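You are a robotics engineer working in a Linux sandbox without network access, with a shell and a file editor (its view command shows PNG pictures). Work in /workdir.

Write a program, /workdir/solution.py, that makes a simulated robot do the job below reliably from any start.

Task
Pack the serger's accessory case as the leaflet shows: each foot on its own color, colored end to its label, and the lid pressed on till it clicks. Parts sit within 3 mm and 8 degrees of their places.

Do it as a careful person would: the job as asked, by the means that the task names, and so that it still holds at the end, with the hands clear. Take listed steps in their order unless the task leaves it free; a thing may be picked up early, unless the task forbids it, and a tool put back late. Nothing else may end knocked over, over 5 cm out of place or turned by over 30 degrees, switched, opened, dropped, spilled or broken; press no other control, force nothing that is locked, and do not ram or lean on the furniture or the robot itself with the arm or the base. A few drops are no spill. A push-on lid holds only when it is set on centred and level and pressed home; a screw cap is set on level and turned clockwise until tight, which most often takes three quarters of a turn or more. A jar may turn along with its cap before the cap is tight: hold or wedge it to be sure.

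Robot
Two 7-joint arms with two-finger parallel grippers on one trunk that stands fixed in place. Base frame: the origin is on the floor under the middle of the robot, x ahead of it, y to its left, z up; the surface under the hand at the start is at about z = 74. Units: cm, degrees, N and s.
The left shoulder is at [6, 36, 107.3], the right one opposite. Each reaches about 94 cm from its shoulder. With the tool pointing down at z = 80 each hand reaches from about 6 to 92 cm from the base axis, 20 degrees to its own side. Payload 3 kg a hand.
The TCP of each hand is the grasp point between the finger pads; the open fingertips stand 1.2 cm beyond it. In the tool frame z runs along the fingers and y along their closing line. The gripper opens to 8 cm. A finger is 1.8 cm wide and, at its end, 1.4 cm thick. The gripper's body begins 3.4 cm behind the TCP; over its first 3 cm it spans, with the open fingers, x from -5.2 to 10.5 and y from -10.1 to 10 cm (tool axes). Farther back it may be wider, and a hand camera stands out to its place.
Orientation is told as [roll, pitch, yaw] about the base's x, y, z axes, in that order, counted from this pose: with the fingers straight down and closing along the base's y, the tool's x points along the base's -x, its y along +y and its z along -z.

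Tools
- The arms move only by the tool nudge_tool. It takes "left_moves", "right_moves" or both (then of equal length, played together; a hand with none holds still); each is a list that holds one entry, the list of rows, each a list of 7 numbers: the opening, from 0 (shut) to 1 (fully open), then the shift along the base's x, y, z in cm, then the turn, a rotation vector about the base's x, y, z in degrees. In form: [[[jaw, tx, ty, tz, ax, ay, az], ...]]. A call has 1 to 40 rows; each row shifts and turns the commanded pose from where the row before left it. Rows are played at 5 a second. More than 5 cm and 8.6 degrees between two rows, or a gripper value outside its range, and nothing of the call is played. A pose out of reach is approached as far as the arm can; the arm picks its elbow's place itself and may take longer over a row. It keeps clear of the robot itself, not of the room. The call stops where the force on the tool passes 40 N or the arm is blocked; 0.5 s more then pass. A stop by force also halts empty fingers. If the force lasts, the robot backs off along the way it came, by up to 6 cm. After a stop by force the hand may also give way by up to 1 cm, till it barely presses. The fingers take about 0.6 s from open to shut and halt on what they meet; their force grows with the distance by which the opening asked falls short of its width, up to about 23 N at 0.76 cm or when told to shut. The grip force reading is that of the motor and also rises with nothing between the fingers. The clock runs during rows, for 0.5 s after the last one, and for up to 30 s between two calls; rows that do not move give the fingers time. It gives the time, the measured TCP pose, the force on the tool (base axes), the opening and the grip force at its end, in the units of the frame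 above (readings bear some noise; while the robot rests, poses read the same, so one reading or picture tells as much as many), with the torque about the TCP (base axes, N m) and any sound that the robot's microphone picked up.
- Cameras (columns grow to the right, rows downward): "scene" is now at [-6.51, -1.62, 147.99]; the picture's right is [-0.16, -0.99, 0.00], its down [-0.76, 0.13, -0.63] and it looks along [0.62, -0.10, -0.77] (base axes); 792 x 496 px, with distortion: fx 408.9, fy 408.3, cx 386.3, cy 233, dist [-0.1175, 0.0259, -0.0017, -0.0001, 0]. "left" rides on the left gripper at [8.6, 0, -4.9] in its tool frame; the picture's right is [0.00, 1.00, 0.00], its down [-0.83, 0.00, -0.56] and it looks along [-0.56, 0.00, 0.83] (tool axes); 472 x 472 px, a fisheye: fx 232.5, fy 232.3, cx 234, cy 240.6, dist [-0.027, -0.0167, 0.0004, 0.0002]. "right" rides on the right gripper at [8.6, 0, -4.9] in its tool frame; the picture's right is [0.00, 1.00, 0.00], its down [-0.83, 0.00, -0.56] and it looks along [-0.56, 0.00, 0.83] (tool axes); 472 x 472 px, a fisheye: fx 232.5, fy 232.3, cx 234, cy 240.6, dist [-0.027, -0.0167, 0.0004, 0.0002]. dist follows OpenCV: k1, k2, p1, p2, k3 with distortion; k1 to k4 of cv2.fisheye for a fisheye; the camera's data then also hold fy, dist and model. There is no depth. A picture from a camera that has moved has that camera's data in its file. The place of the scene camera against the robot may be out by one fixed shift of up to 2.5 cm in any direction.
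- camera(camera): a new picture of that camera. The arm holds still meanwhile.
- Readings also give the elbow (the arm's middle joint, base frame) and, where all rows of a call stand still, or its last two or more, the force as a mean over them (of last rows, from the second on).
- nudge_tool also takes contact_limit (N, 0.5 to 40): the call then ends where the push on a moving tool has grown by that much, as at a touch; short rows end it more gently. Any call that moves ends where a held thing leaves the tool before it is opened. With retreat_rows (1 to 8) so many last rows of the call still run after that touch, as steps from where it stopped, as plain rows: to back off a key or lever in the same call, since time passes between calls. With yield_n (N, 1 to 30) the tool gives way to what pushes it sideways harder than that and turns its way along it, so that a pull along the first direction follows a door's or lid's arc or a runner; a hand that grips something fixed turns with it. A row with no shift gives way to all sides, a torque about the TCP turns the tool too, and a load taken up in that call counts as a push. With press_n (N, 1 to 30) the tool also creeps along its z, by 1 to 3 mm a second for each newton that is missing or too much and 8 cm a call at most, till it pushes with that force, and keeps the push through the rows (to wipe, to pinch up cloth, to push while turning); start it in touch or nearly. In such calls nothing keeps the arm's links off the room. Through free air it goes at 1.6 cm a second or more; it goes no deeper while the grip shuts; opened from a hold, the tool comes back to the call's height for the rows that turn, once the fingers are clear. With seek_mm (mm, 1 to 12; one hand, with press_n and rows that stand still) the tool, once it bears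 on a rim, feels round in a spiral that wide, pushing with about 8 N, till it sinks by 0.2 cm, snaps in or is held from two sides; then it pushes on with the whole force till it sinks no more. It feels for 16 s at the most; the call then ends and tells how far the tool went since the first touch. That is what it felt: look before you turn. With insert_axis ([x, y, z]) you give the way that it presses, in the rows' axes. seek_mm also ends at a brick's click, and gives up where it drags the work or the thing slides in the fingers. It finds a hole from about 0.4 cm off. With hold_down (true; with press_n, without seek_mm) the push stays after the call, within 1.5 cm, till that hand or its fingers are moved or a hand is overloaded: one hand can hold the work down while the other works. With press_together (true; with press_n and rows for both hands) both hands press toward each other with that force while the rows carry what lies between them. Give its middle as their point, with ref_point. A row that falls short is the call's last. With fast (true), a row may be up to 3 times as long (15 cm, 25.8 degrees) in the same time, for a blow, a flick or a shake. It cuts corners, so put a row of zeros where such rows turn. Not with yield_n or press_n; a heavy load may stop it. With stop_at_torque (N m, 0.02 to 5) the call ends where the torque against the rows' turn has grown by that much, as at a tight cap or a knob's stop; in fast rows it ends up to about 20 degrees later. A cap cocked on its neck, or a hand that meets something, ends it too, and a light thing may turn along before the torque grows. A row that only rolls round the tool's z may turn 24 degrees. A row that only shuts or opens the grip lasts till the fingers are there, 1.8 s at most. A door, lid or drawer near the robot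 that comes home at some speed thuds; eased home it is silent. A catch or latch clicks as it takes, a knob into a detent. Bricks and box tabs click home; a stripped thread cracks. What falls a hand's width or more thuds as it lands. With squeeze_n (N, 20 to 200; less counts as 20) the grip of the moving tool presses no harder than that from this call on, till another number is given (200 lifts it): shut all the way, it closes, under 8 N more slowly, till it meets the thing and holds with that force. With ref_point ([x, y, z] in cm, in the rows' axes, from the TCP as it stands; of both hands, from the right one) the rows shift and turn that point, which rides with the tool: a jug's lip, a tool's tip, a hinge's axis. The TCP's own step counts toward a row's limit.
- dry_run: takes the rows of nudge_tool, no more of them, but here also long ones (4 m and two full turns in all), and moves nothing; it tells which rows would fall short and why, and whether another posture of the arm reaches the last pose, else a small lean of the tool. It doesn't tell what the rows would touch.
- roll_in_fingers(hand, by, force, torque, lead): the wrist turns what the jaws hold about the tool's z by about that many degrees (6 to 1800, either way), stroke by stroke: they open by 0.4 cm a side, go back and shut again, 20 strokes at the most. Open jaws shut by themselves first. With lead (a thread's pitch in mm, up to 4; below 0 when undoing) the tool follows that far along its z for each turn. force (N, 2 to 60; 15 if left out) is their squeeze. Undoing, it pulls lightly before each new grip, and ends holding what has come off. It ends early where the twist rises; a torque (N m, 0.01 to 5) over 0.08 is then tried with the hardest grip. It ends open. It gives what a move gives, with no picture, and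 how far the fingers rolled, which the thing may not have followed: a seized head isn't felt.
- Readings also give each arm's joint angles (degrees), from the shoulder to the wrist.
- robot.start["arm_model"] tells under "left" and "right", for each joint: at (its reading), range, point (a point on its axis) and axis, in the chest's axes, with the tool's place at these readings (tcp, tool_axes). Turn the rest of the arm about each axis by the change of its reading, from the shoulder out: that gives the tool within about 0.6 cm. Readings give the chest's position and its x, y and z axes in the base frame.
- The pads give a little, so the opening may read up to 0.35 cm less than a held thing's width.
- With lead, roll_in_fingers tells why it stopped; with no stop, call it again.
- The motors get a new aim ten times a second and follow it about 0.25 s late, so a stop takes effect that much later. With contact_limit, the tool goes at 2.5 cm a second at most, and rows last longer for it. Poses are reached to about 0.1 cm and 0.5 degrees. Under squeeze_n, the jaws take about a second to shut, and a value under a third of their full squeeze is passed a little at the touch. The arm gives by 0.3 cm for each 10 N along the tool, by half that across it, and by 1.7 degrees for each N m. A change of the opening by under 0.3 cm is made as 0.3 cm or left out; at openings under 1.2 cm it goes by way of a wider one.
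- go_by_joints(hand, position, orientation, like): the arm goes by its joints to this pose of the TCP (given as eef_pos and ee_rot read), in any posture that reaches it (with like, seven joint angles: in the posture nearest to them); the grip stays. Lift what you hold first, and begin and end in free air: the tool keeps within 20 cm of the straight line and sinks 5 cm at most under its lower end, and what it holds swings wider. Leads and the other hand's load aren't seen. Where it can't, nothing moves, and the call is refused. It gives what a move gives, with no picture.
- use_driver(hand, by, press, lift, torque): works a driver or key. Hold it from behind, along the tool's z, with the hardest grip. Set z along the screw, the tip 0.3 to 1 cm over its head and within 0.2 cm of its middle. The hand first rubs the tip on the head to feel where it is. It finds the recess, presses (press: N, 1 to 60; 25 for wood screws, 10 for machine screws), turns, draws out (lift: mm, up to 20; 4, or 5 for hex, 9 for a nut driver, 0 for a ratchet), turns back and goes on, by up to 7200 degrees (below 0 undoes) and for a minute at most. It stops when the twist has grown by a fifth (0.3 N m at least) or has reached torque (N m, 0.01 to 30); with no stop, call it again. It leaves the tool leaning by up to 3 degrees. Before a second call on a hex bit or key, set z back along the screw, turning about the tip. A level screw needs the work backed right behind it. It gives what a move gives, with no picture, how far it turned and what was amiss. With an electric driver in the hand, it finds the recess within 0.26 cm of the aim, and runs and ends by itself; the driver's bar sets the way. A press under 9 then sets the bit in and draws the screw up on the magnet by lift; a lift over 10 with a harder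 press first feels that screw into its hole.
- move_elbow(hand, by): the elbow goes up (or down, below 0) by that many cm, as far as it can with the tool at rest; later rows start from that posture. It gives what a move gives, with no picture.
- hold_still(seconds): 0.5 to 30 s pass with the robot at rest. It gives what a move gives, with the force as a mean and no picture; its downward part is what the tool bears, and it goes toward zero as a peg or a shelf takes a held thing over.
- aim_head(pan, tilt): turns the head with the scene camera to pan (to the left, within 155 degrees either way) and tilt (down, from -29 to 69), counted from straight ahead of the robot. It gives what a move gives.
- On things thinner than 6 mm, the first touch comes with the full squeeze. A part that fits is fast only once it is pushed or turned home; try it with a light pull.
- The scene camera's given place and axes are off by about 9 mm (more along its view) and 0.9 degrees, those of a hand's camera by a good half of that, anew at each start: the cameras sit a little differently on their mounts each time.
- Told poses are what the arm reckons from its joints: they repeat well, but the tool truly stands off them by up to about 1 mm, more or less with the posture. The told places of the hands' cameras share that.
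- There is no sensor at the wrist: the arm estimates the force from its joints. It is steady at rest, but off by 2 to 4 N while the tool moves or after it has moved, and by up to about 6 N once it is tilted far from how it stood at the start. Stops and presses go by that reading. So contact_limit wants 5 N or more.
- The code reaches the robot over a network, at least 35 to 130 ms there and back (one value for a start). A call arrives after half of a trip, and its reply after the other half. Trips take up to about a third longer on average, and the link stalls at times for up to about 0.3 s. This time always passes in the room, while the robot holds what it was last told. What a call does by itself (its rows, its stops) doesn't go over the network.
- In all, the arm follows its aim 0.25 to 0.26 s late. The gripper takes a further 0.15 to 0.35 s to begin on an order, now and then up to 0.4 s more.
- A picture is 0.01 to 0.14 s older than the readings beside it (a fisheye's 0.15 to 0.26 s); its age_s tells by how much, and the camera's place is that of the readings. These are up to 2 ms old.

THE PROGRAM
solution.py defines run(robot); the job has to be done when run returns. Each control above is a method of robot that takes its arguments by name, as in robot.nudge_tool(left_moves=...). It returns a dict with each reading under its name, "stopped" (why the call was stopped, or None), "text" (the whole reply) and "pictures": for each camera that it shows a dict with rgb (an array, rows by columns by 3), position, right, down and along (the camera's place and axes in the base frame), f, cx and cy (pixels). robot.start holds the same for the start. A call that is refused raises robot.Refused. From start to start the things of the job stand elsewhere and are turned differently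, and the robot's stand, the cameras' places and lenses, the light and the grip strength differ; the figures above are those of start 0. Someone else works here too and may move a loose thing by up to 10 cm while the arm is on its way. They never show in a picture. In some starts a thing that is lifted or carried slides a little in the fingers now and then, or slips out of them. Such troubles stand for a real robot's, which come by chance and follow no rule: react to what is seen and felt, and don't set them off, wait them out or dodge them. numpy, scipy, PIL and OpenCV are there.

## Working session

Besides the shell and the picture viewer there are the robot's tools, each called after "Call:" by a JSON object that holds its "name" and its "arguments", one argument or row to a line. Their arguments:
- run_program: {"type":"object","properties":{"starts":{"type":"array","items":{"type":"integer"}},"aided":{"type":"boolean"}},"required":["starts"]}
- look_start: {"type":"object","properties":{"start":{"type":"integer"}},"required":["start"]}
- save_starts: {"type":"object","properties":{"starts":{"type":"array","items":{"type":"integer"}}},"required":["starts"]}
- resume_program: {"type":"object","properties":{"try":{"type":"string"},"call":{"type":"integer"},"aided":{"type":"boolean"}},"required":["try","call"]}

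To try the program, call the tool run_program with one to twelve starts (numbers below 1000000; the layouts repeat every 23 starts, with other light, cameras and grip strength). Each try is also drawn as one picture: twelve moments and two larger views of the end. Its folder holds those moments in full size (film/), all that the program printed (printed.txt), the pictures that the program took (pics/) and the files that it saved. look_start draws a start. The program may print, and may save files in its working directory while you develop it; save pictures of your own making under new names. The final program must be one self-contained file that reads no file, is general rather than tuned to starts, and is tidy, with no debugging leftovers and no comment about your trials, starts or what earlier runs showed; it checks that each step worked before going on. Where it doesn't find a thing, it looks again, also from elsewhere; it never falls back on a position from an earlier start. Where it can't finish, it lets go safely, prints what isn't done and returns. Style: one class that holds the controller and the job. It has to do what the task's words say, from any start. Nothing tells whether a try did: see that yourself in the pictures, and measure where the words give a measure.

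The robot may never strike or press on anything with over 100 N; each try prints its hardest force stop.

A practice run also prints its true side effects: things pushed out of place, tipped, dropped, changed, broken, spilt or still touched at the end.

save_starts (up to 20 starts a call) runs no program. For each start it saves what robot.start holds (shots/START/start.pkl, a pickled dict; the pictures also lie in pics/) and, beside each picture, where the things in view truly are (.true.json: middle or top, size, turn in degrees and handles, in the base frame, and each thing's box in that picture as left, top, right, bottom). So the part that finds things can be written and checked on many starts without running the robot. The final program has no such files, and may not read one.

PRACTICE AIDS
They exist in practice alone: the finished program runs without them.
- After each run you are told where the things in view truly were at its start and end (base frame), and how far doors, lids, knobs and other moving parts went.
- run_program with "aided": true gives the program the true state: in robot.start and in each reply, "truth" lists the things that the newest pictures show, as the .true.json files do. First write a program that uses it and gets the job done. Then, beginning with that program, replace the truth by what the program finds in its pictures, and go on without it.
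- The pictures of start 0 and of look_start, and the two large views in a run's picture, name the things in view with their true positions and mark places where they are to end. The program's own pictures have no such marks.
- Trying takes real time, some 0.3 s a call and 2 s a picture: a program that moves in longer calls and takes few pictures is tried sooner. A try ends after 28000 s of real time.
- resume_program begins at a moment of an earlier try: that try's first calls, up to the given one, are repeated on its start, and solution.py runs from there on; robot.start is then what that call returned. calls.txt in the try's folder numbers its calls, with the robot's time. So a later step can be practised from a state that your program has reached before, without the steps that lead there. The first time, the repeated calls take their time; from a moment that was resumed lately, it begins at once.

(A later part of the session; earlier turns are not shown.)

Call:
{"name": "run_program", "arguments": {
  "starts": [1012,1013,1014,1015,1016,1017,1018,1019,1020,1021,1022,1023]
}}

```text
start 1012: the program ran to its end; ended at 837 s after 489 calls; force stops 2, the hardest at 40 N; side effects: none; picture: runs/050_start1012/film.png
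truly, at the start (base frame, cm): accessory case middle [61.0, -9.0, 75.9], turned -90.0 degrees; blind hem foot middle [68.0, 16.9, 75.6], turned 135.0 degrees; elastic foot middle [54.8, 27.1, 75.6], turned 8.0 degrees; piping foot middle [40.3, 22.6, 74.7], turned -130.0 degrees; beading foot middle [56.5, 36.0, 74.8], turned 85.0 degrees; ruffle foot middle [61.7, 23.9, 75.7], turned 161.0 degrees; cording foot middle [54.5, 20.3, 75.7], turned -150.0 degrees; oil bottle middle [45.8, -10.5, 74.8], turned 45.0 degrees; needle case middle [71.9, -4.5, 75.6], turned -79.0 degrees; thimble middle [79.9, 8.9, 76.0], turned 12.0 degrees; looper brush middle [76.2, -13.0, 75.6], turned -86.0 degrees; needle inserter middle [83.1, 18.0, 75.2], turned 126.0 degrees; accessory case lid middle [59.0, -34.3, 77.7], turned 161.0 degrees; accessory board middle [66.2, -9.0, 74.4], turned -90.0 degrees; teal t-shirt middle [64.7, -62.1, 76.8], its own corners (two of the hem, then the upper outer ends) [[58.4, -60.3, 74.2], [61.3, -69.0, 74.2], [64.3, -71.7, 74.1], [60.3, -53.9, 74.1]], the middle of its top edge [74.7, -64.2, 74.2], 20% lying open
truly, at the end (base frame, cm): accessory case middle [61.0, -8.9, 75.9], turned -90.0 degrees; blind hem foot middle [58.1, 0.6, 77.1], turned -90.0 degrees; elastic foot middle [58.0, -3.2, 77.1], turned -90.0 degrees; piping foot middle [58.0, -7.0, 77.1], turned -90.0 degrees; beading foot middle [58.0, -10.8, 77.2], turned -90.0 degrees; ruffle foot middle [57.9, -14.6, 77.2], turned -90.0 degrees; cording foot middle [58.0, -18.3, 77.2], turned -90.0 degrees; oil bottle middle [62.8, -1.8, 77.2], turned -90.0 degrees; needle case middle [62.8, -10.7, 77.1], turned -90.0 degrees; thimble middle [62.7, -17.4, 77.5], turned 33.0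 degrees; looper brush middle [66.3, -3.3, 77.1], turned -90.0 degrees; needle inserter middle [66.3, -14.9, 77.1], turned -90.0 degrees; accessory case lid middle [61.0, -8.9, 78.9], turned 90.0 degrees; teal t-shirt middle [64.7, -62.1, 76.8], its own corners (two of the hem, then the upper outer ends) [[58.4, -60.3, 74.2], [61.3, -69.0, 74.2], [64.3, -71.7, 74.1], [60.3, -53.9, 74.1]], the middle of its top edge [74.7, -64.2, 74.2], 20% lying open
The case is packed and shut.

start 1013: the program ran to its end; ended at 950 s after 556 calls; force stops 0; side effects: none; picture: runs/050_start1013/film.png
truly, at the start (base frame, cm): accessory case middle [61.2, -10.7, 75.9], turned 101.0 degrees; blind hem foot middle [36.7, 13.2, 74.7], turned -46.0 degrees; elastic foot middle [78.7, 30.5, 75.2], turned -43.0 degrees; piping foot middle [82.6, 8.2, 74.9], turned -154.0 degrees; beading foot middle [62.9, 21.2, 75.7], turned 53.0 degrees; ruffle foot middle [50.1, 6.2, 75.4], turned 56.0 degrees; cording foot middle [56.4, 6.0, 75.7], turned -105.0 degrees; oil bottle middle [65.4, 14.4, 75.7], turned -8.0 degrees; needle case middle [75.5, 1.0, 75.6], turned -95.0 degrees; thimble middle [75.4, 19.1, 76.0], turned 93.0 degrees; looper brush middle [77.9, -10.9, 75.6], turned -95.0 degrees; needle inserter middle [80.0, 19.7, 75.6], turned -67.0 degrees; accessory case lid middle [66.1, -35.5, 77.7], turned 0.0 degrees; accessory board middle [66.0, -9.0, 74.4], turned -90.0 degrees; accessory case leaflet middle [93.9, -18.5, 87.3], turned -92.0 degrees; teal t-shirt middle [64.7, -62.1, 76.8], its own corners (two of the hem, then the upper outer ends) [[58.4, -60.3, 74.2], [61.3, -69.0, 74.2], [64.3, -71.7, 74.1], [60.3, -53.9, 74.1]], the middle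 of its top edge [74.7, -64.2, 74.2], 20% lying open
truly, at the end (base frame, cm): accessory case middle [61.2, -10.7, 75.9], turned 101.0 degrees; blind hem foot middle [65.8, -19.5, 77.1], turned 101.0 degrees; elastic foot middle [65.2, -15.7, 77.1], turned 101.0 degrees; piping foot middle [64.5, -12.0, 77.1], turned 101.0 degrees; beading foot middle [63.8, -8.3, 77.2], turned 101.0 degrees; ruffle foot middle [63.0, -4.6, 77.2], turned 101.0 degrees; cording foot middle [62.3, -0.8, 77.2], turned 101.0 degrees; oil bottle middle [60.8, -18.0, 77.2], turned 101.0 degrees; needle case middle [59.1, -9.3, 77.1], turned -79.0 degrees; thimble middle [57.9, -2.7, 77.5], turned -52.0 degrees; looper brush middle [57.0, -17.4, 77.1], turned 101.0 degrees; needle inserter middle [54.9, -5.7, 77.1], turned 101.0 degrees; accessory case lid middle [61.2, -10.7, 78.9], turned 101.0 degrees; teal t-shirt middle [64.7, -62.1, 76.8], its own corners (two of the hem, then the upper outer ends) [[58.4, -60.3, 74.2], [61.3, -69.0, 74.2], [64.3, -71.7, 74.1], [60.3, -53.9, 74.1]], the middle of its top edge [74.7, -64.2, 74.2], 20% lying open
The case is packed and shut.

start 1014: the program ran to its end; ended at 892 s after 499 calls; force stops 0; side effects: none; picture: runs/050_start1014/film.png
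truly, at the start (base frame, cm): accessory case middle [60.9, 5.1, 75.9], turned -91.0 degrees; blind hem foot middle [52.1, 33.1, 75.6], turned 88.0 degrees; elastic foot middle [66.4, 51.4, 74.7], turned 131.0 degrees; piping foot middle [73.9, 35.2, 75.6], turned 120.0 degrees; beading foot middle [52.7, 39.8, 75.7], turned -12.0 degrees; ruffle foot middle [61.3, 37.1, 75.7], turned 68.0 degrees; cording foot middle [48.3, 49.6, 74.8], turned -73.0 degrees; oil bottle middle [31.6, 27.1, 74.8], turned -160.0 degrees; needle case middle [75.8, 11.1, 75.6], turned -33.0 degrees; thimble middle [61.5, 32.9, 76.0], turned 89.0 degrees; looper brush middle [80.6, -5.3, 75.6], turned -86.0 degrees; needle inserter middle [82.0, 30.2, 75.5], turned -77.0 degrees; accessory case lid middle [60.5, -22.0, 77.7], turned -35.0 degrees; accessory board middle [66.1, 5.0, 74.4], turned -91.0 degrees; accessory case leaflet middle [94.2, 3.5, 87.3], turned -88.0 degrees
truly, at the end (base frame, cm): accessory case middle [60.9, 5.1, 75.9], turned -91.0 degrees; blind hem foot middle [58.2, 14.7, 77.1], turned -91.0 degrees; elastic foot middle [58.0, 10.9, 77.1], turned -91.0 degrees; piping foot middle [57.9, 7.0, 77.1], turned -91.0 degrees; beading foot middle [57.9, 3.3, 77.2], turned -91.0 degrees; ruffle foot middle [57.8, -0.5, 77.2], turned -92.0 degrees; cording foot middle [57.7, -4.4, 77.2], turned -91.0 degrees; oil bottle middle [62.8, 12.2, 77.2], turned -91.0 degrees; needle case middle [62.7, 3.3, 77.1], turned -91.0 degrees; thimble middle [62.5, -3.4, 77.5], turned -101.0 degrees; looper brush middle [66.4, 10.8, 77.1], turned -91.0 degrees; needle inserter middle [66.1, -0.9, 77.1], turned -91.0 degrees; accessory case lid middle [60.9, 5.1, 78.9], turned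 -91.0 degrees; teal t-shirt middle [64.7, -47.1, 76.8], its own corners (two of the hem, then the upper outer ends) [[58.4, -45.3, 74.2], [61.3, -54.0, 74.2], [64.3, -56.7, 74.1], [60.3, -38.9, 74.1]], the middle of its top edge [74.7, -49.2, 74.2], 20% lying open
The case is packed and shut.

start 1015: the program ran to its end; ended at 717 s after 412 calls; force stops 0; side effects: none; picture: runs/050_start1015/film.png
truly, at the start (base frame, cm): accessory case middle [61.0, -4.0, 75.9], turned -90.0 degrees; blind hem foot middle [71.3, 17.7, 75.6], turned -27.0 degrees; elastic foot middle [86.2, 33.7, 74.7], turned -22.0 degrees; piping foot middle [44.3, 27.2, 74.7], turned -44.0 degrees; beading foot middle [66.4, 21.0, 75.7], turned -23.0 degrees; ruffle foot middle [63.6, 32.0, 75.7], turned 96.0 degrees; cording foot middle [86.8, 22.6, 74.8], turned -64.0 degrees; oil bottle middle [45.4, 3.8, 74.8], turned 14.0 degrees; needle case middle [75.7, 6.0, 75.6], turned -95.0 degrees; thimble middle [47.0, 33.1, 75.1], turned -78.0 degrees; looper brush middle [75.6, -13.4, 75.6], turned 83.0 degrees; needle inserter middle [66.4, 41.8, 74.7], turned -124.0 degrees; accessory case lid middle [69.7, -36.7, 77.7], turned 7.0 degrees; accessory board middle [66.2, -4.0, 74.4], turned -90.0 degrees
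truly, at the end (base frame, cm): accessory case middle [61.0, -4.0, 75.9], turned -90.0 degrees; blind hem foot middle [58.0, 5.6, 77.1], turned -90.0 degrees; elastic foot middle [58.1, 1.8, 77.1], turned -90.0 degrees; piping foot middle [58.0, -2.0, 77.1], turned -90.0 degrees; beading foot middle [58.0, -5.9, 77.2], turned -90.0 degrees; ruffle foot middle [58.0, -9.6, 77.2], turned -89.0 degrees; cording foot middle [58.0, -13.5, 77.2], turned -90.0 degrees; oil bottle middle [62.9, 3.2, 77.2], turned -90.0 degrees; needle case middle [62.9, -5.7, 77.1], turned -90.0 degrees; thimble middle [62.8, -12.5, 77.5], turned 81.0 degrees; looper brush middle [66.4, 1.8, 77.1], turned -90.0 degrees; needle inserter middle [66.4, -9.9, 77.1], turned -90.0 degrees; accessory case lid middle [61.0, -4.0, 78.9], turned 90.0 degrees; teal t-shirt middle [64.7, -57.1, 76.8], its own corners (two of the hem, then the upper outer ends) [[58.4, -55.3, 74.2], [61.3, -64.0, 74.2], [64.3, -66.7, 74.1], [60.3, -48.8, 74.1]], the middle of its top edge [74.7, -59.2, 74.2], 20% lying open
The case is packed and shut.

start 1016: the program ran to its end; ended at 941 s after 511 calls; force stops 0; side effects: none; picture: runs/050_start1016/film.png
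truly, at the start (base frame, cm): accessory case middle [70.9, -9.7, 75.9], turned -91.0 degrees; blind hem foot middle [85.1, 23.7, 75.6], turned -48.0 degrees; elastic foot middle [83.1, 32.5, 74.7], turned 156.0 degrees; piping foot middle [60.3, 28.4, 75.2], turned -159.0 degrees; beading foot middle [92.7, 24.2, 75.3], turned -112.0 degrees; ruffle foot middle [82.4, 14.5, 75.7], turned -152.0 degrees; cording foot middle [74.0, 16.1, 75.7], turned -32.0 degrees; oil bottle middle [58.8, 19.8, 75.2], turned -96.0 degrees; needle case middle [85.7, 0.1, 75.6], turned -96.0 degrees; thimble middle [61.7, 36.2, 75.1], turned 86.0 degrees; looper brush middle [83.9, -19.1, 75.6], turned 83.0 degrees; needle inserter middle [89.5, 12.5, 75.6], turned -131.0 degrees; accessory case lid middle [75.9, -38.8, 77.7], turned 25.0 degrees; accessory board middle [76.1, -9.8, 74.4], turned -91.0 degrees
truly, at the end (base frame, cm): accessory case middle [70.9, -9.7, 75.9], turned -91.0 degrees; blind hem foot middle [68.0, -0.2, 77.1], turned -90.0 degrees; elastic foot middle [67.9, -4.0, 77.1], turned -91.0 degrees; piping foot middle [67.9, -7.8, 77.1], turned -90.0 degrees; beading foot middle [67.9, -11.6, 77.2], turned -91.0 degrees; ruffle foot middle [67.8, -15.4, 77.2], turned -90.0 degrees; cording foot middle [67.8, -19.2, 77.2], turned -90.0 degrees; oil bottle middle [72.8, -2.6, 77.2], turned -91.0 degrees; needle case middle [72.7, -11.5, 77.1], turned -91.0 degrees; thimble middle [72.6, -18.2, 77.5], turned -52.0 degrees; looper brush middle [76.3, -4.0, 77.1], turned -91.0 degrees; needle inserter middle [76.2, -15.7, 77.1], turned -91.0 degrees; accessory case lid middle [70.9, -9.7, 78.9], turned 89.0 degrees; teal t-shirt middle [74.7, -62.1, 76.8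], its own corners (two of the hem, then the upper outer ends) [[68.4, -60.3, 74.2], [71.3, -69.0, 74.2], [74.3, -71.7, 74.1], [70.3, -53.9, 74.1]], the middle of its top edge [84.7, -64.2, 74.2], 20% lying open
The case is packed and shut.

start 1017: the program ran to its end; ended at 979 s after 536 calls; force stops 0; side effects: none; picture: runs/050_start1017/film.png
truly, at the start (base frame, cm): accessory case middle [62.7, -8.1, 75.9], turned -95.0 degrees; blind hem foot middle [56.7, 34.5, 75.4], turned -147.0 degrees; elastic foot middle [44.6, 22.8, 74.7], turned -82.0 degrees; piping foot middle [57.3, 8.7, 75.6], turned -142.0 degrees; beading foot middle [63.6, 30.5, 75.7], turned 39.0 degrees; ruffle foot middle [81.3, 31.6, 75.4], turned 36.0 degrees; cording foot middle [81.7, 23.5, 75.4], turned 90.0 degrees; oil bottle middle [52.9, 23.3, 75.7], turned -179.0 degrees; needle case middle [75.3, 6.0, 75.6], turned -94.0 degrees; thimble middle [78.9, 6.7, 76.0], turned 81.0 degrees; looper brush middle [69.8, 12.1, 75.6], turned -179.0 degrees; needle inserter middle [71.8, 35.5, 75.3], turned 108.0 degrees; accessory case lid middle [67.8, -32.5, 77.7], turned 179.0 degrees; accessory board middle [65.9, -4.1, 74.4], turned -89.0 degrees
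truly, at the end (base frame, cm): accessory case middle [62.7, -8.1, 75.9], turned -95.0 degrees; blind hem foot middle [60.5, 1.7, 77.1], turned -95.0 degrees; elastic foot middle [60.2, -2.2, 77.1], turned -94.0 degrees; piping foot middle [59.9, -5.9, 77.1], turned -95.0 degrees; beading foot middle [59.6, -9.7, 77.2], turned -95.0 degrees; ruffle foot middle [59.2, -13.4, 77.2], turned -95.0 degrees; cording foot middle [58.9, -17.2, 77.2], turned -95.0 degrees; oil bottle middle [65.1, -1.2, 77.2], turned -95.0 degrees; needle case middle [64.4, -10.0, 77.1], turned -95.0 degrees; thimble middle [63.7, -16.8, 77.5], turned 97.0 degrees; looper brush middle [68.5, -2.8, 77.1], turned -95.0 degrees; needle inserter middle [67.5, -14.6, 77.1], turned -95.0 degrees; accessory case lid middle [62.7, -8.1, 78.9], turned -95.0 degrees; teal t-shirt middle [64.7, -57.1, 76.8], its own corners (two of the hem, then the upper outer ends) [[58.4, -55.3, 74.2], [61.3, -64.0, 74.2], [64.3, -66.7, 74.1], [60.3, -48.9, 74.1]], the middle of its top edge [74.7, -59.2, 74.2], 20% lying open
The case is packed and shut.

start 1018: the program ran to its end; ended at 781 s after 445 calls; force stops 0; side effects: none; picture: runs/050_start1018/film.png
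truly, at the start (base frame, cm): accessory case middle [60.8, -2.8, 75.9], turned -3.0 degrees; blind hem foot middle [45.2, 9.7, 74.7], turned -26.0 degrees; elastic foot middle [65.9, 27.0, 75.6], turned -161.0 degrees; piping foot middle [80.4, 16.7, 75.6], turned 162.0 degrees; beading foot middle [68.4, 34.1, 75.7], turned 126.0 degrees; ruffle foot middle [45.2, 30.8, 74.8], turned 93.0 degrees; cording foot middle [56.3, 17.8, 75.7], turned -62.0 degrees; oil bottle middle [38.4, 30.3, 74.8], turned 101.0 degrees; needle case middle [69.7, 10.6, 75.6], turned 83.0 degrees; thimble middle [66.1, 44.5, 75.1], turned -42.0 degrees; looper brush middle [78.2, -1.2, 75.6], turned -69.0 degrees; needle inserter middle [87.8, 24.3, 74.7], turned 47.0 degrees; accessory case lid middle [74.4, -25.6, 77.7], turned -92.0 degrees; accessory board middle [66.2, 1.0, 74.4], turned -90.0 degrees; teal t-shirt middle [64.7, -52.1, 76.8], its own corners (two of the hem, then the upper outer ends) [[58.4, -50.3, 74.2], [61.3, -59.0, 74.2], [64.3, -61.7, 74.1], [60.3, -43.8, 74.1]], the middle of its top edge [74.7, -54.2, 74.2], 20% lying open
truly, at the end (base frame, cm): accessory case middle [60.8, -2.9, 75.9], turned -2.0 degrees; blind hem foot middle [51.2, -5.5, 77.1], turned -2.0 degrees; elastic foot middle [55.0, -5.7, 77.1], turned -2.0 degrees; piping foot middle [58.8, -5.8, 77.1], turned -3.0 degrees; beading foot middle [62.6, -5.9, 77.2], turned -3.0 degrees; ruffle foot middle [66.4, -6.1, 77.2], turned -2.0 degrees; cording foot middle [70.1, -6.2, 77.2], turned -2.0 degrees; oil bottle middle [53.7, -0.7, 77.2], turned -2.0 degrees; needle case middle [62.6, -1.2, 77.2], turned -2.0 degrees; thimble middle [69.3, -1.5, 77.5], turned -29.0 degrees; looper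 brush middle [55.4, 2.6, 77.1], turned -2.0 degrees; needle inserter middle [67.0, 2.2, 77.1], turned -2.0 degrees; accessory case lid middle [60.8, -2.9, 78.9], turned 178.0 degrees; teal t-shirt middle [64.7, -52.1, 76.8], its own corners (two of the hem, then the upper outer ends) [[58.4, -50.3, 74.2], [61.3, -59.0, 74.2], [64.3, -61.7, 74.1], [60.3, -43.8, 74.1]], the middle of its top edge [74.7, -54.2, 74.2], 20% lying open
The case is packed and shut.

start 1019: the program ran to its end; ended at 947 s after 528 calls; force stops 0; side effects: none; picture: runs/050_start1019/film.png
truly, at the start (base frame, cm): accessory case middle [66.0, -4.0, 75.9], turned -90.0 degrees; blind hem foot middle [81.5, 33.0, 75.6], turned 111.0 degrees; elastic foot middle [55.8, 24.8, 75.5], turned -54.0 degrees; piping foot middle [50.5, -1.6, 74.7], turned 31.0 degrees; beading foot middle [68.8, 34.1, 75.7], turned -2.0 degrees; ruffle foot middle [61.1, 35.3, 75.3], turned 112.0 degrees; cording foot middle [69.7, 26.1, 75.7], turned -41.0 degrees; oil bottle middle [72.9, 18.4, 75.7], turned -105.0 degrees; needle case middle [78.5, 6.1, 75.6], turned 134.0 degrees; thimble middle [44.2, 4.2, 75.1], turned 145.0 degrees; looper brush middle [81.3, -10.1, 75.6], turned -139.0 degrees; needle inserter middle [63.2, 17.3, 75.6], turned -73.0 degrees; accessory case lid middle [71.2, -28.2, 77.7], turned 14.0 degrees; accessory board middle [71.2, -4.0, 74.4], turned -90.0 degrees
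truly, at the end (base frame, cm): accessory case middle [66.0, -4.0, 75.9], turned -90.0 degrees; blind hem foot middle [63.1, 5.6, 77.1], turned -90.0 degrees; elastic foot middle [63.1, 1.7, 77.1], turned -91.0 degrees; piping foot middle [63.1, -2.0, 77.1], turned -90.0 degrees; beading foot middle [63.0, -5.8, 77.2], turned -90.0 degrees; ruffle foot middle [63.0, -9.7, 77.2], turned -90.0 degrees; cording foot middle [62.9, -13.5, 77.2], turned -91.0 degrees; oil bottle middle [67.9, 3.2, 77.2], turned -91.0 degrees; needle case middle [67.8, -5.8, 77.1], turned 90.0 degrees; thimble middle [67.8, -12.4, 77.5], turned -23.0 degrees; looper brush middle [71.4, 1.8, 77.1], turned -90.0 degrees; needle inserter middle [71.2, -10.0, 77.1], turned -91.0 degrees; accessory case lid middle [66.0, -4.0, 78.9], turned 90.0 degrees; teal t-shirt middle [69.7, -57.1, 76.8], its own corners (two of the hem, then the upper outer ends) [[63.4, -55.3, 74.2], [66.3, -64.0, 74.2], [69.3, -66.7, 74.1], [65.3, -48.9, 74.1]], the middle of its top edge [79.7, -59.2, 74.2], 20% lying open
The case is packed and shut.

start 1020: the program ran to its end; ended at 959 s after 631 calls; force stops 0; side effects: none; picture: runs/050_start1020/film.png
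truly, at the start (base frame, cm): accessory case middle [61.2, 1.1, 75.9], turned -88.0 degrees; blind hem foot middle [61.5, 39.9, 75.3], turned 56.0 degrees; elastic foot middle [41.7, 9.3, 74.7], turned 128.0 degrees; piping foot middle [58.9, 31.5, 75.6], turned 138.0 degrees; beading foot middle [51.3, 40.1, 75.3], turned 27.0 degrees; ruffle foot middle [48.5, 32.4, 74.9], turned 9.0 degrees; cording foot middle [71.9, 30.9, 75.7], turned 87.0 degrees; oil bottle middle [72.3, 40.1, 75.6], turned -150.0 degrees; needle case middle [74.0, 7.8, 75.6], turned -45.0 degrees; thimble middle [72.8, -8.0, 76.0], turned 125.0 degrees; looper brush middle [78.5, 23.2, 75.6], turned -130.0 degrees; needle inserter middle [81.7, 35.5, 75.3], turned -137.0 degrees; accessory case lid middle [60.1, -26.4, 77.7], turned 80.0 degrees; accessory board middle [66.4, 1.3, 74.4], turned -88.0 degrees; accessory case leaflet middle [94.3, -3.3, 87.3], turned -89.0 degrees; teal t-shirt middle [64.7, -52.1, 76.8], its own corners (two of the hem, then the upper outer ends) [[58.4, -50.3, 74.2], [61.3, -59.0, 74.2], [64.3, -61.7, 74.1], [60.3, -43.8, 74.1]], the middle of its top edge [74.7, -54.2, 74.2], 20% lying open
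truly, at the end (base frame, cm): accessory case middle [61.2, 1.1, 75.9], turned -88.0 degrees; blind hem foot middle [57.9, 10.5, 77.1], turned -87.0 degrees; elastic foot middle [58.0, 6.7, 77.1], turned -88.0 degrees; piping foot middle [58.1, 2.9, 77.1], turned -88.0 degrees; beading foot middle [58.2, -0.9, 77.2], turned -88.0 degrees; ruffle foot middle [58.3, -4.7, 77.2], turned -89.0 degrees; cording foot middle [58.5, -8.6, 77.2], turned -88.0 degrees; oil bottle middle [62.8, 8.3, 77.2], turned -88.0 degrees; needle case middle [63.1, -0.7, 77.1], turned -88.0 degrees; thimble middle [63.3, -7.3, 77.5], turned 159.0 degrees; looper brush middle [66.3, 6.9, 77.1], turned -88.0 degrees; needle inserter middle [66.6, -4.8, 77.1], turned -88.0 degrees; accessory case lid middle [61.2, 1.1, 78.9], turned 92.0 degrees; teal t-shirt middle [64.7, -52.1, 76.8], its own corners (two of the hem, then the upper outer ends) [[58.4, -50.3, 74.2], [61.3, -59.0, 74.2], [64.3, -61.7, 74.1], [60.3, -43.8, 74.1]], the middle of its top edge [74.7, -54.2, 74.2], 20% lying open
The case is packed and shut.

start 1021: the program ran to its end; ended at 837 s after 459 calls; force stops 0; side effects: none; picture: runs/050_start1021/film.png
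truly, at the start (base frame, cm): accessory case middle [61.0, -4.0, 75.9], turned -90.0 degrees; blind hem foot middle [56.6, 17.6, 75.6], turned -152.0 degrees; elastic foot middle [53.0, 40.3, 74.7], turned -156.0 degrees; piping foot middle [62.1, 29.0, 75.6], turned 55.0 degrees; beading foot middle [77.1, 29.8, 75.7], turned 84.0 degrees; ruffle foot middle [37.7, 25.9, 74.8], turned 61.0 degrees; cording foot middle [90.7, 15.4, 74.8], turned -119.0 degrees; oil bottle middle [71.9, 15.5, 75.7], turned -12.0 degrees; needle case middle [71.6, -3.9, 75.6], turned 97.0 degrees; thimble middle [83.4, 16.1, 74.8], turned -88.0 degrees; looper brush middle [46.8, 6.3, 74.7], turned 51.0 degrees; needle inserter middle [79.3, -9.9, 75.6], turned -147.0 degrees; accessory case lid middle [66.2, -30.5, 77.7], turned 0.0 degrees; accessory board middle [66.2, -4.0, 74.4], turned -90.0 degrees
truly, at the end (base frame, cm): accessory case middle [61.0, -4.0, 75.9], turned -90.0 degrees; blind hem foot middle [58.0, 5.5, 77.1], turned -89.0 degrees; elastic foot middle [58.0, 1.7, 77.1], turned -89.0 degrees; piping foot middle [58.0, -2.1, 77.1], turned -90.0 degrees; beading foot middle [58.1, -5.8, 77.2], turned -90.0 degrees; ruffle foot middle [58.0, -9.7, 77.2], turned -90.0 degrees; cording foot middle [58.0, -13.5, 77.2], turned -90.0 degrees; oil bottle middle [62.9, 3.1, 77.2], turned -90.0 degrees; needle case middle [62.8, -5.7, 77.1], turned 90.0 degrees; thimble middle [62.9, -12.5, 77.5], turned -15.0 degrees; looper brush middle [66.3, 1.8, 77.1], turned -90.0 degrees; needle inserter middle [66.3, -9.9, 77.1], turned -90.0 degrees; accessory case lid middle [61.0, -4.0, 78.9], turned 90.0 degrees; teal t-shirt middle [64.7, -57.1, 76.8], its own corners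 (two of the hem, then the upper outer ends) [[58.4, -55.3, 74.2], [61.3, -64.0, 74.2], [64.3, -66.7, 74.1], [60.3, -48.8, 74.1]], the middle of its top edge [74.7, -59.2, 74.2], 20% lying open
The case is packed and shut.

start 1022: the program ran to its end; ended at 731 s after 413 calls; force stops 0; side effects: none; picture: runs/050_start1022/film.png
truly, at the start (base frame, cm): accessory case middle [66.0, -4.0, 75.9], turned -90.0 degrees; blind hem foot middle [73.9, 15.4, 75.6], turned 12.0 degrees; elastic foot middle [46.5, 22.0, 74.7], turned -170.0 degrees; piping foot middle [70.1, 27.7, 75.6], turned 174.0 degrees; beading foot middle [60.6, 21.7, 75.7], turned -62.0 degrees; ruffle foot middle [58.4, 11.6, 75.7], turned -91.0 degrees; cording foot middle [83.0, 33.5, 75.7], turned -74.0 degrees; oil bottle middle [68.6, 20.2, 75.7], turned 70.0 degrees; needle case middle [80.7, 6.0, 75.6], turned -95.0 degrees; thimble middle [41.0, 20.1, 75.1], turned -73.0 degrees; looper brush middle [79.3, -5.3, 75.6], turned -54.0 degrees; needle inserter middle [72.6, 37.8, 74.7], turned -174.0 degrees; accessory case lid middle [71.2, -30.5, 77.7], turned 0.0 degrees; accessory board middle [71.2, -4.0, 74.4], turned -90.0 degrees
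truly, at the end (base frame, cm): accessory case middle [66.0, -4.0, 75.9], turned -90.0 degrees; blind hem foot middle [63.0, 5.5, 77.1], turned -90.0 degrees; elastic foot middle [63.1, 1.7, 77.1], turned -90.0 degrees; piping foot middle [63.1, -2.1, 77.1], turned -90.0 degrees; beading foot middle [63.0, -5.9, 77.2], turned -90.0 degrees; ruffle foot middle [63.0, -9.7, 77.2], turned -90.0 degrees; cording foot middle [63.1, -13.6, 77.2], turned -90.0 degrees; oil bottle middle [67.8, 3.1, 77.2], turned -91.0 degrees; needle case middle [67.9, -5.8, 77.1], turned 90.0 degrees; thimble middle [67.9, -12.5, 77.5], turned 70.0 degrees; looper brush middle [71.3, 1.7, 77.1], turned -90.0 degrees; needle inserter middle [71.4, -10.0, 77.1], turned -89.0 degrees; accessory case lid middle [66.0, -4.0, 78.9], turned 90.0 degrees; teal t-shirt middle [69.7, -57.1, 76.8], its own corners (two of the hem, then the upper outer ends) [[63.4, -55.3, 74.2], [66.3, -64.0, 74.2], [69.3, -66.7, 74.1], [65.3, -48.8, 74.1]], the middle of its top edge [79.7, -59.2, 74.2], 20% lying open
The case is packed and shut.

start 1023: the program ran to its end; ended at 693 s after 393 calls; force stops 0; side effects: none; picture: runs/050_start1023/film.png
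truly, at the start (base frame, cm): accessory case middle [61.0, -4.0, 75.9], turned -90.0 degrees; blind hem foot middle [58.7, 20.0, 75.6], turned 167.0 degrees; elastic foot middle [68.2, 16.1, 75.6], turned 28.0 degrees; piping foot middle [66.0, 24.6, 75.6], turned 82.0 degrees; beading foot middle [77.6, 21.8, 75.7], turned -57.0 degrees; ruffle foot middle [53.3, 28.8, 75.7], turned -136.0 degrees; cording foot middle [77.3, 33.0, 75.7], turned 152.0 degrees; oil bottle middle [43.0, 27.2, 74.8], turned -122.0 degrees; needle case middle [75.7, 6.0, 75.6], turned -95.0 degrees; thimble middle [80.2, 13.3, 76.0], turned 159.0 degrees; looper brush middle [78.6, -12.5, 75.6], turned 125.0 degrees; needle inserter middle [58.4, 40.7, 74.7], turned -9.0 degrees; accessory case lid middle [58.0, -32.1, 77.7], turned 108.0 degrees; accessory board middle [66.2, -4.0, 74.4], turned -90.0 degrees; accessory case leaflet middle [94.2, -8.7, 87.3], turned -89.0 degrees; teal t-shirt middle [64.7, -57.1, 76.8], its own corners (two of the hem, then the upper outer ends) [[58.4, -55.3, 74.2], [61.3, -64.0, 74.2], [64.3, -66.7, 74.1], [60.3, -48.9, 74.1]], the middle of its top edge [74.7, -59.2, 74.2], 20% lying open
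truly, at the end (base frame, cm): accessory case middle [61.0, -4.0, 75.9], turned -90.0 degrees; blind hem foot middle [57.9, 5.5, 77.1], turned -90.0 degrees; elastic foot middle [57.9, 1.7, 77.1], turned -89.0 degrees; piping foot middle [58.0, -2.1, 77.1], turned -90.0 degrees; beading foot middle [57.9, -5.9, 77.2], turned -90.0 degrees; ruffle foot middle [57.9, -9.7, 77.2], turned -90.0 degrees; cording foot middle [58.0, -13.5, 77.2], turned -90.0 degrees; oil bottle middle [62.8, 3.2, 77.2], turned -90.0 degrees; needle case middle [62.8, -5.8, 77.1], turned -90.0 degrees; thimble middle [62.8, -12.5, 77.5], turned 152.0 degrees; looper brush middle [66.3, 1.8, 77.1], turned -89.0 degrees; needle inserter middle [66.3, -10.0, 77.1], turned -90.0 degrees; accessory case lid middle [61.0, -4.0, 78.9], turned 90.0 degrees; teal t-shirt middle [64.7, -57.1, 76.8], its own corners (two of the hem, then the upper outer ends) [[58.4, -55.3, 74.2], [61.3, -64.0, 74.2], [64.3, -66.7, 74.1], [60.3, -48.9, 74.1]], the middle of its top edge [74.7, -59.2, 74.2], 20% lying open
The case is packed and shut.
```

```bash
cd /workdir; ls runs/050_start1012 runs/050_start1012/film | head -30; cat dev/final_pos.py | head -30
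cat > tmp/measure.py <<'E'
import numpy as np,sys
seats=[(-9.5,-2.97),(-5.7,-2.97),(-1.9,-2.97),(1.9,-2.97),(5.7,-2.97),(9.5,-2.97),(-7.12,1.85),(1.81,1.85),(8.53,1.85),(-5.72,5.35),(6.02,5.35),(0,0)]
zs=[77.1,77.1,77.1,77.2,77.2,77.2,77.2,77.1,77.5,77.1,77.1,78.9]
names='blind elastic piping beading ruffle cording oil needlecase thimble brush inserter lid'.split()
for l in open(sys.argv[1]):
    s,*v=l.split('|'); c=np.array(v[0].split(),float); P=np.array([x.split() for x in v[1:]],float)
    a=np.radians(c[2]); R=np.array([[np.cos(a),-np.sin(a)],[np.sin(a),np.cos(a)]])
    d=np.hypot(np.linalg.norm((P[:,:2]-c[:2])@R-seats,axis=1),P[:,2]-zs)
    t=(P[:,3]-c[2]+180)%360-180; t[[7,11]]=(t[[7,11]]+90)%180-90; t[8]=0
    print(s,'worst %.1f mm (%s), %.0f deg'%(10*d.max(),names[d.argmax()],abs(t).max()))
E
cat > tmp/e050.txt <<'E'
1012|61.0 -8.9 -90|58.1 0.6 77.1 -90|58.0 -3.2 77.1 -90|58.0 -7.0 77.1 -90|58.0 -10.8 77.2 -90|57.9 -14.6 77.2 -90|58.0 -18.3 77.2 -90|62.8 -1.8 77.2 -90|62.8 -10.7 77.1 -90|62.7 -17.4 77.5 33|66.3 -3.3 77.1 -90|66.3 -14.9 77.1 -90|61.0 -8.9 78.9 90
1013|61.2 -10.7 101|65.8 -19.5 77.1 101|65.2 -15.7 77.1 101|64.5 -12.0 77.1 101|63.8 -8.3 77.2 101|63.0 -4.6 77.2 101|62.3 -0.8 77.2 101|60.8 -18.0 77.2 101|59.1 -9.3 77.1 -79|57.9 -2.7 77.5 -52|57.0 -17.4 77.1 101|54.9 -5.7 77.1 101|61.2 -10.7 78.9 101
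1014|60.9 5.1 -91|58.2 14.7 77.1 -91|58.0 10.9 77.1 -91|57.9 7.0 77.1 -91|57.9 3.3 77.2 -91|57.8 -0.5 77.2 -92|57.7 -4.4 77.2 -91|62.8 12.2 77.2 -91|62.7 3.3 77.1 -91|62.5 -3.4 77.5 -101|66.4 10.8 77.1 -91|66.1 -0.9 77.1 -91|60.9 5.1 78.9 -91
1015|61.0 -4.0 -90|58.0 5.6 77.1 -90|58.1 1.8 77.1 -90|58.0 -2.0 77.1 -90|58.0 -5.9 77.2 -90|58.0 -9.6 77.2 -89|58.0 -13.5 77.2 -90|62.9 3.2 77.2 -90|62.9 -5.7 77.1 -90|62.8 -12.5 77.5 81|66.4 1.8 77.1 -90|66.4 -9.9 77.1 -90|61.0 -4.0 78.9 90
1016|70.9 -9.7 -91|68.0 -0.2 77.1 -90|67.9 -4.0 77.1 -91|67.9 -7.8 77.1 -90|67.9 -11.6 77.2 -91|67.8 -15.4 77.2 -90|67.8 -19.2 77.2 -90|72.8 -2.6 77.2 -91|72.7 -11.5 77.1 -91|72.6 -18.2 77.5 -52|76.3 -4.0 77.1 -91|76.2 -15.7 77.1 -91|70.9 -9.7 78.9 89
1017|62.7 -8.1 -95|60.5 1.7 77.1 -95|60.2 -2.2 77.1 -94|59.9 -5.9 77.1 -95|59.6 -9.7 77.2 -95|59.2 -13.4 77.2 -95|58.9 -17.2 77.2 -95|65.1 -1.2 77.2 -95|64.4 -10.0 77.1 -95|63.7 -16.8 77.5 97|68.5 -2.8 77.1 -95|67.5 -14.6 77.1 -95|62.7 -8.1 78.9 -95
1018|60.8 -2.9 -2|51.2 -5.5 77.1 -2|55.0 -5.7 77.1 -2|58.8 -5.8 77.1 -3|62.6 -5.9 77.2 -3|66.4 -6.1 77.2 -2|70.1 -6.2 77.2 -2|53.7 -0.7 77.2 -2|62.6 -1.2 77.2 -2|69.3 -1.5 77.5 -29|55.4 2.6 77.1 -2|67.0 2.2 77.1 -2|60.8 -2.9 78.9 178
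1019|66.0 -4.0 -90|63.1 5.6 77.1 -90|63.1 1.7 77.1 -91|63.1 -2.0 77.1 -90|63.0 -5.8 77.2 -90|63.0 -9.7 77.2 -90|62.9 -13.5 77.2 -91|67.9 3.2 77.2 -91|67.8 -5.8 77.1 90|67.8 -12.4 77.5 -23|71.4 1.8 77.1 -90|71.2 -10.0 77.1 -91|66.0 -4.0 78.9 90
1020|61.2 1.1 -88|57.9 10.5 77.1 -87|58.0 6.7 77.1 -88|58.1 2.9 77.1 -88|58.2 -0.9 77.2 -88|58.3 -4.7 77.2 -89|58.5 -8.6 77.2 -88|62.8 8.3 77.2 -88|63.1 -0.7 77.1 -88|63.3 -7.3 77.5 159|66.3 6.9 77.1 -88|66.6 -4.8 77.1 -88|61.2 1.1 78.9 92
1021|61.0 -4.0 -90|58.0 5.5 77.1 -89|58.0 1.7 77.1 -89|58.0 -2.1 77.1 -90|58.1 -5.8 77.2 -90|58.0 -9.7 77.2 -90|58.0 -13.5 77.2 -90|62.9 3.1 77.2 -90|62.8 -5.7 77.1 90|62.9 -12.5 77.5 -15|66.3 1.8 77.1 -90|66.3 -9.9 77.1 -90|61.0 -4.0 78.9 90
1022|66.0 -4.0 -90|63.0 5.5 77.1 -90|63.1 1.7 77.1 -90|63.1 -2.1 77.1 -90|63.0 -5.9 77.2 -90|63.0 -9.7 77.2 -90|63.1 -13.6 77.2 -90|67.8 3.1 77.2 -91|67.9 -5.8 77.1 90|67.9 -12.5 77.5 70|71.3 1.7 77.1 -90|71.4 -10.0 77.1 -89|66.0 -4.0 78.9 90
1023|61.0 -4.0 -90|57.9 5.5 77.1 -90|57.9 1.7 77.1 -89|58.0 -2.1 77.1 -90|57.9 -5.9 77.2 -90|57.9 -9.7 77.2 -90|58.0 -13.5 77.2 -90|62.8 3.2 77.2 -90|62.8 -5.8 77.1 -90|62.8 -12.5 77.5 152|66.3 1.8 77.1 -89|66.3 -10.0 77.1 -90|61.0 -4.0 78.9 90
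E
python3 tmp/measure.py tmp/e050.txt
```

```text
runs/050_start1012:
calls.txt
film
film.png
pics
printed.txt
solution.py

runs/050_start1012/film:
00_0s.png
01_39s.png
02_66s.png
03_107s.png
04_166s.png
05_211s.png
06_262s.png
07_324s.png
08_401s.png
09_558s.png
10_688s.png
11_837s.png
"""true places of the parts in the case at the last inspection: python3 dev/final_pos.py RUNPREFIX.."""
exec(open('/workdir/dev/vis1.py').read())
import os
R=[]
for run in sorted(os.listdir('/workdir/runs')):
    if not any(run.startswith(a) for a in sys.argv[1:]) or not os.path.exists(f'/workdir/runs/{run}/log.pkl'): continue
    L=load(run); T={}
    for e in L:
        for t in e['truth']: T[t['name']]=t
    c=T['accessory case']; case=pose_of((*c['centre'][:2],74.9),Z*c['yaw'])
    if abs((c['yaw']-heading(L[-1]['case'][:3,0])+180)%360-180)>90: case=case@pose_of(turn=Z*180)
    row=[]
    for th in PARTS:
        t=T[th.name]; row.append([*(carry(inv(case@th.seat),t['centre'])-(0,0,th.model.high[2]/2)),t['tilt']])
    R.append(row); b=np.array(row[-1]); print(run,'brush',b.round(2),'inserter',np.round(row[-2],2))
R=np.array(R)
for i,th in enumerate(PARTS):
    x=R[:,i]; x=x[norm(x[:,:2],axis=1)<1]
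    print(th.name.ljust(16),len(x),'median',np.median(x,0).round(2),'min',x.min(0).round(2),'max',x.max(0).round(2))
1012 worst 1.5 mm (thimble), 0 deg
1013 worst 1.5 mm (inserter), 0 deg
1014 worst 1.2 mm (inserter), 1 deg
1015 worst 1.3 mm (inserter), 1 deg
1016 worst 1.4 mm (elastic), 1 deg
1017 worst 1.3 mm (ruffle), 1 deg
1018 worst 1.8 mm (thimble), 1 deg
1019 worst 1.5 mm (inserter), 1 deg
1020 worst 1.7 mm (inserter), 1 deg
1021 worst 1.3 mm (inserter), 1 deg
1022 worst 1.2 mm (cording), 1 deg
1023 worst 1.3 mm (ruffle), 1 deg
```

View /workdir/runs/050_start1020/film.png

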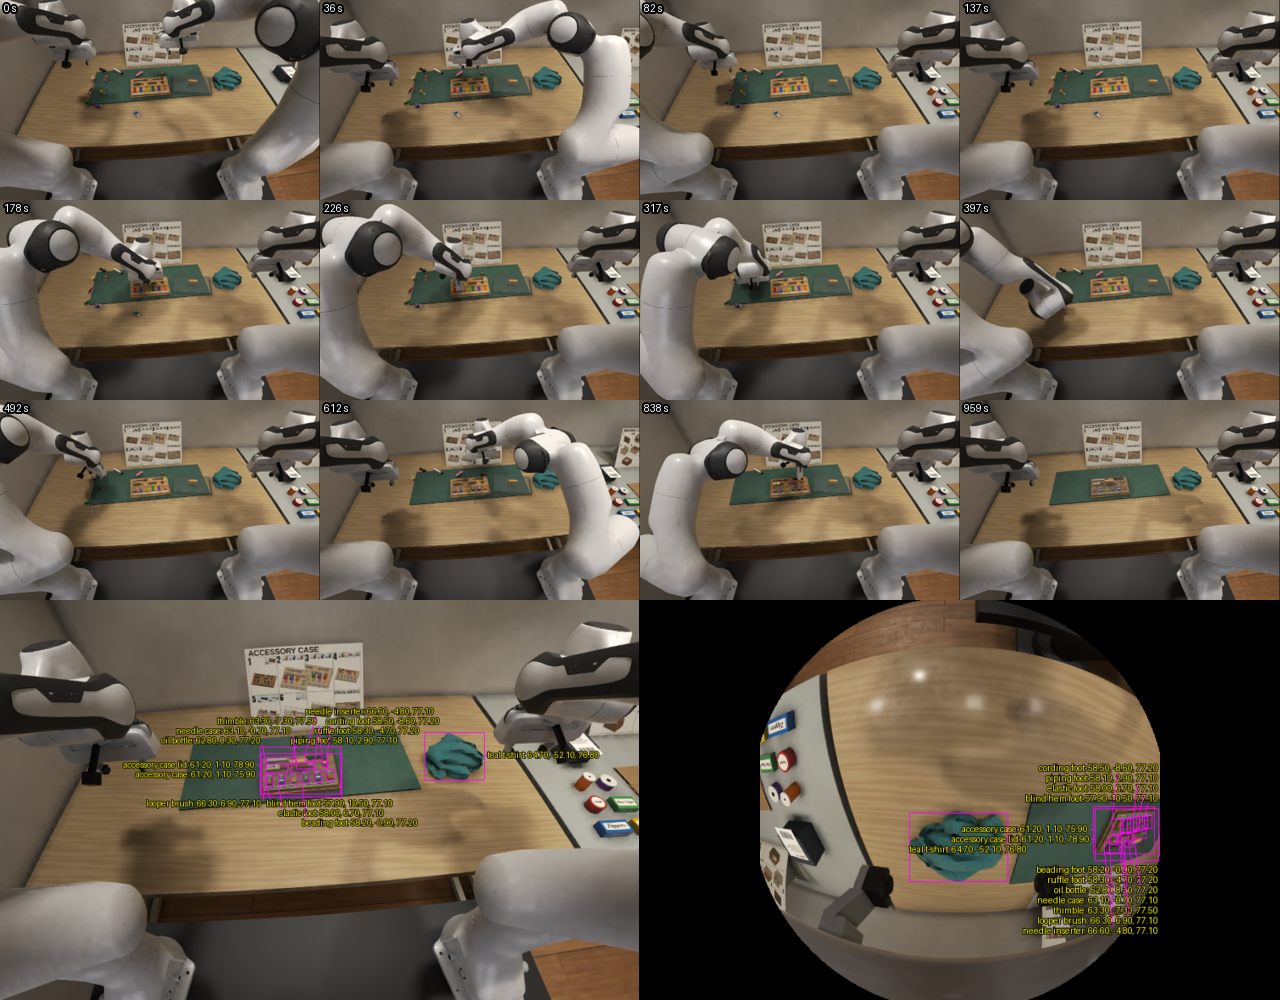

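```bash
cd /workdir && md5sum solution.py tmp/final_v2.py
```

```text
ede418ee450bf2a002b6a49fee2e106e  solution.py
ede418ee450bf2a002b6a49fee2e106e  tmp/final_v2.py
```

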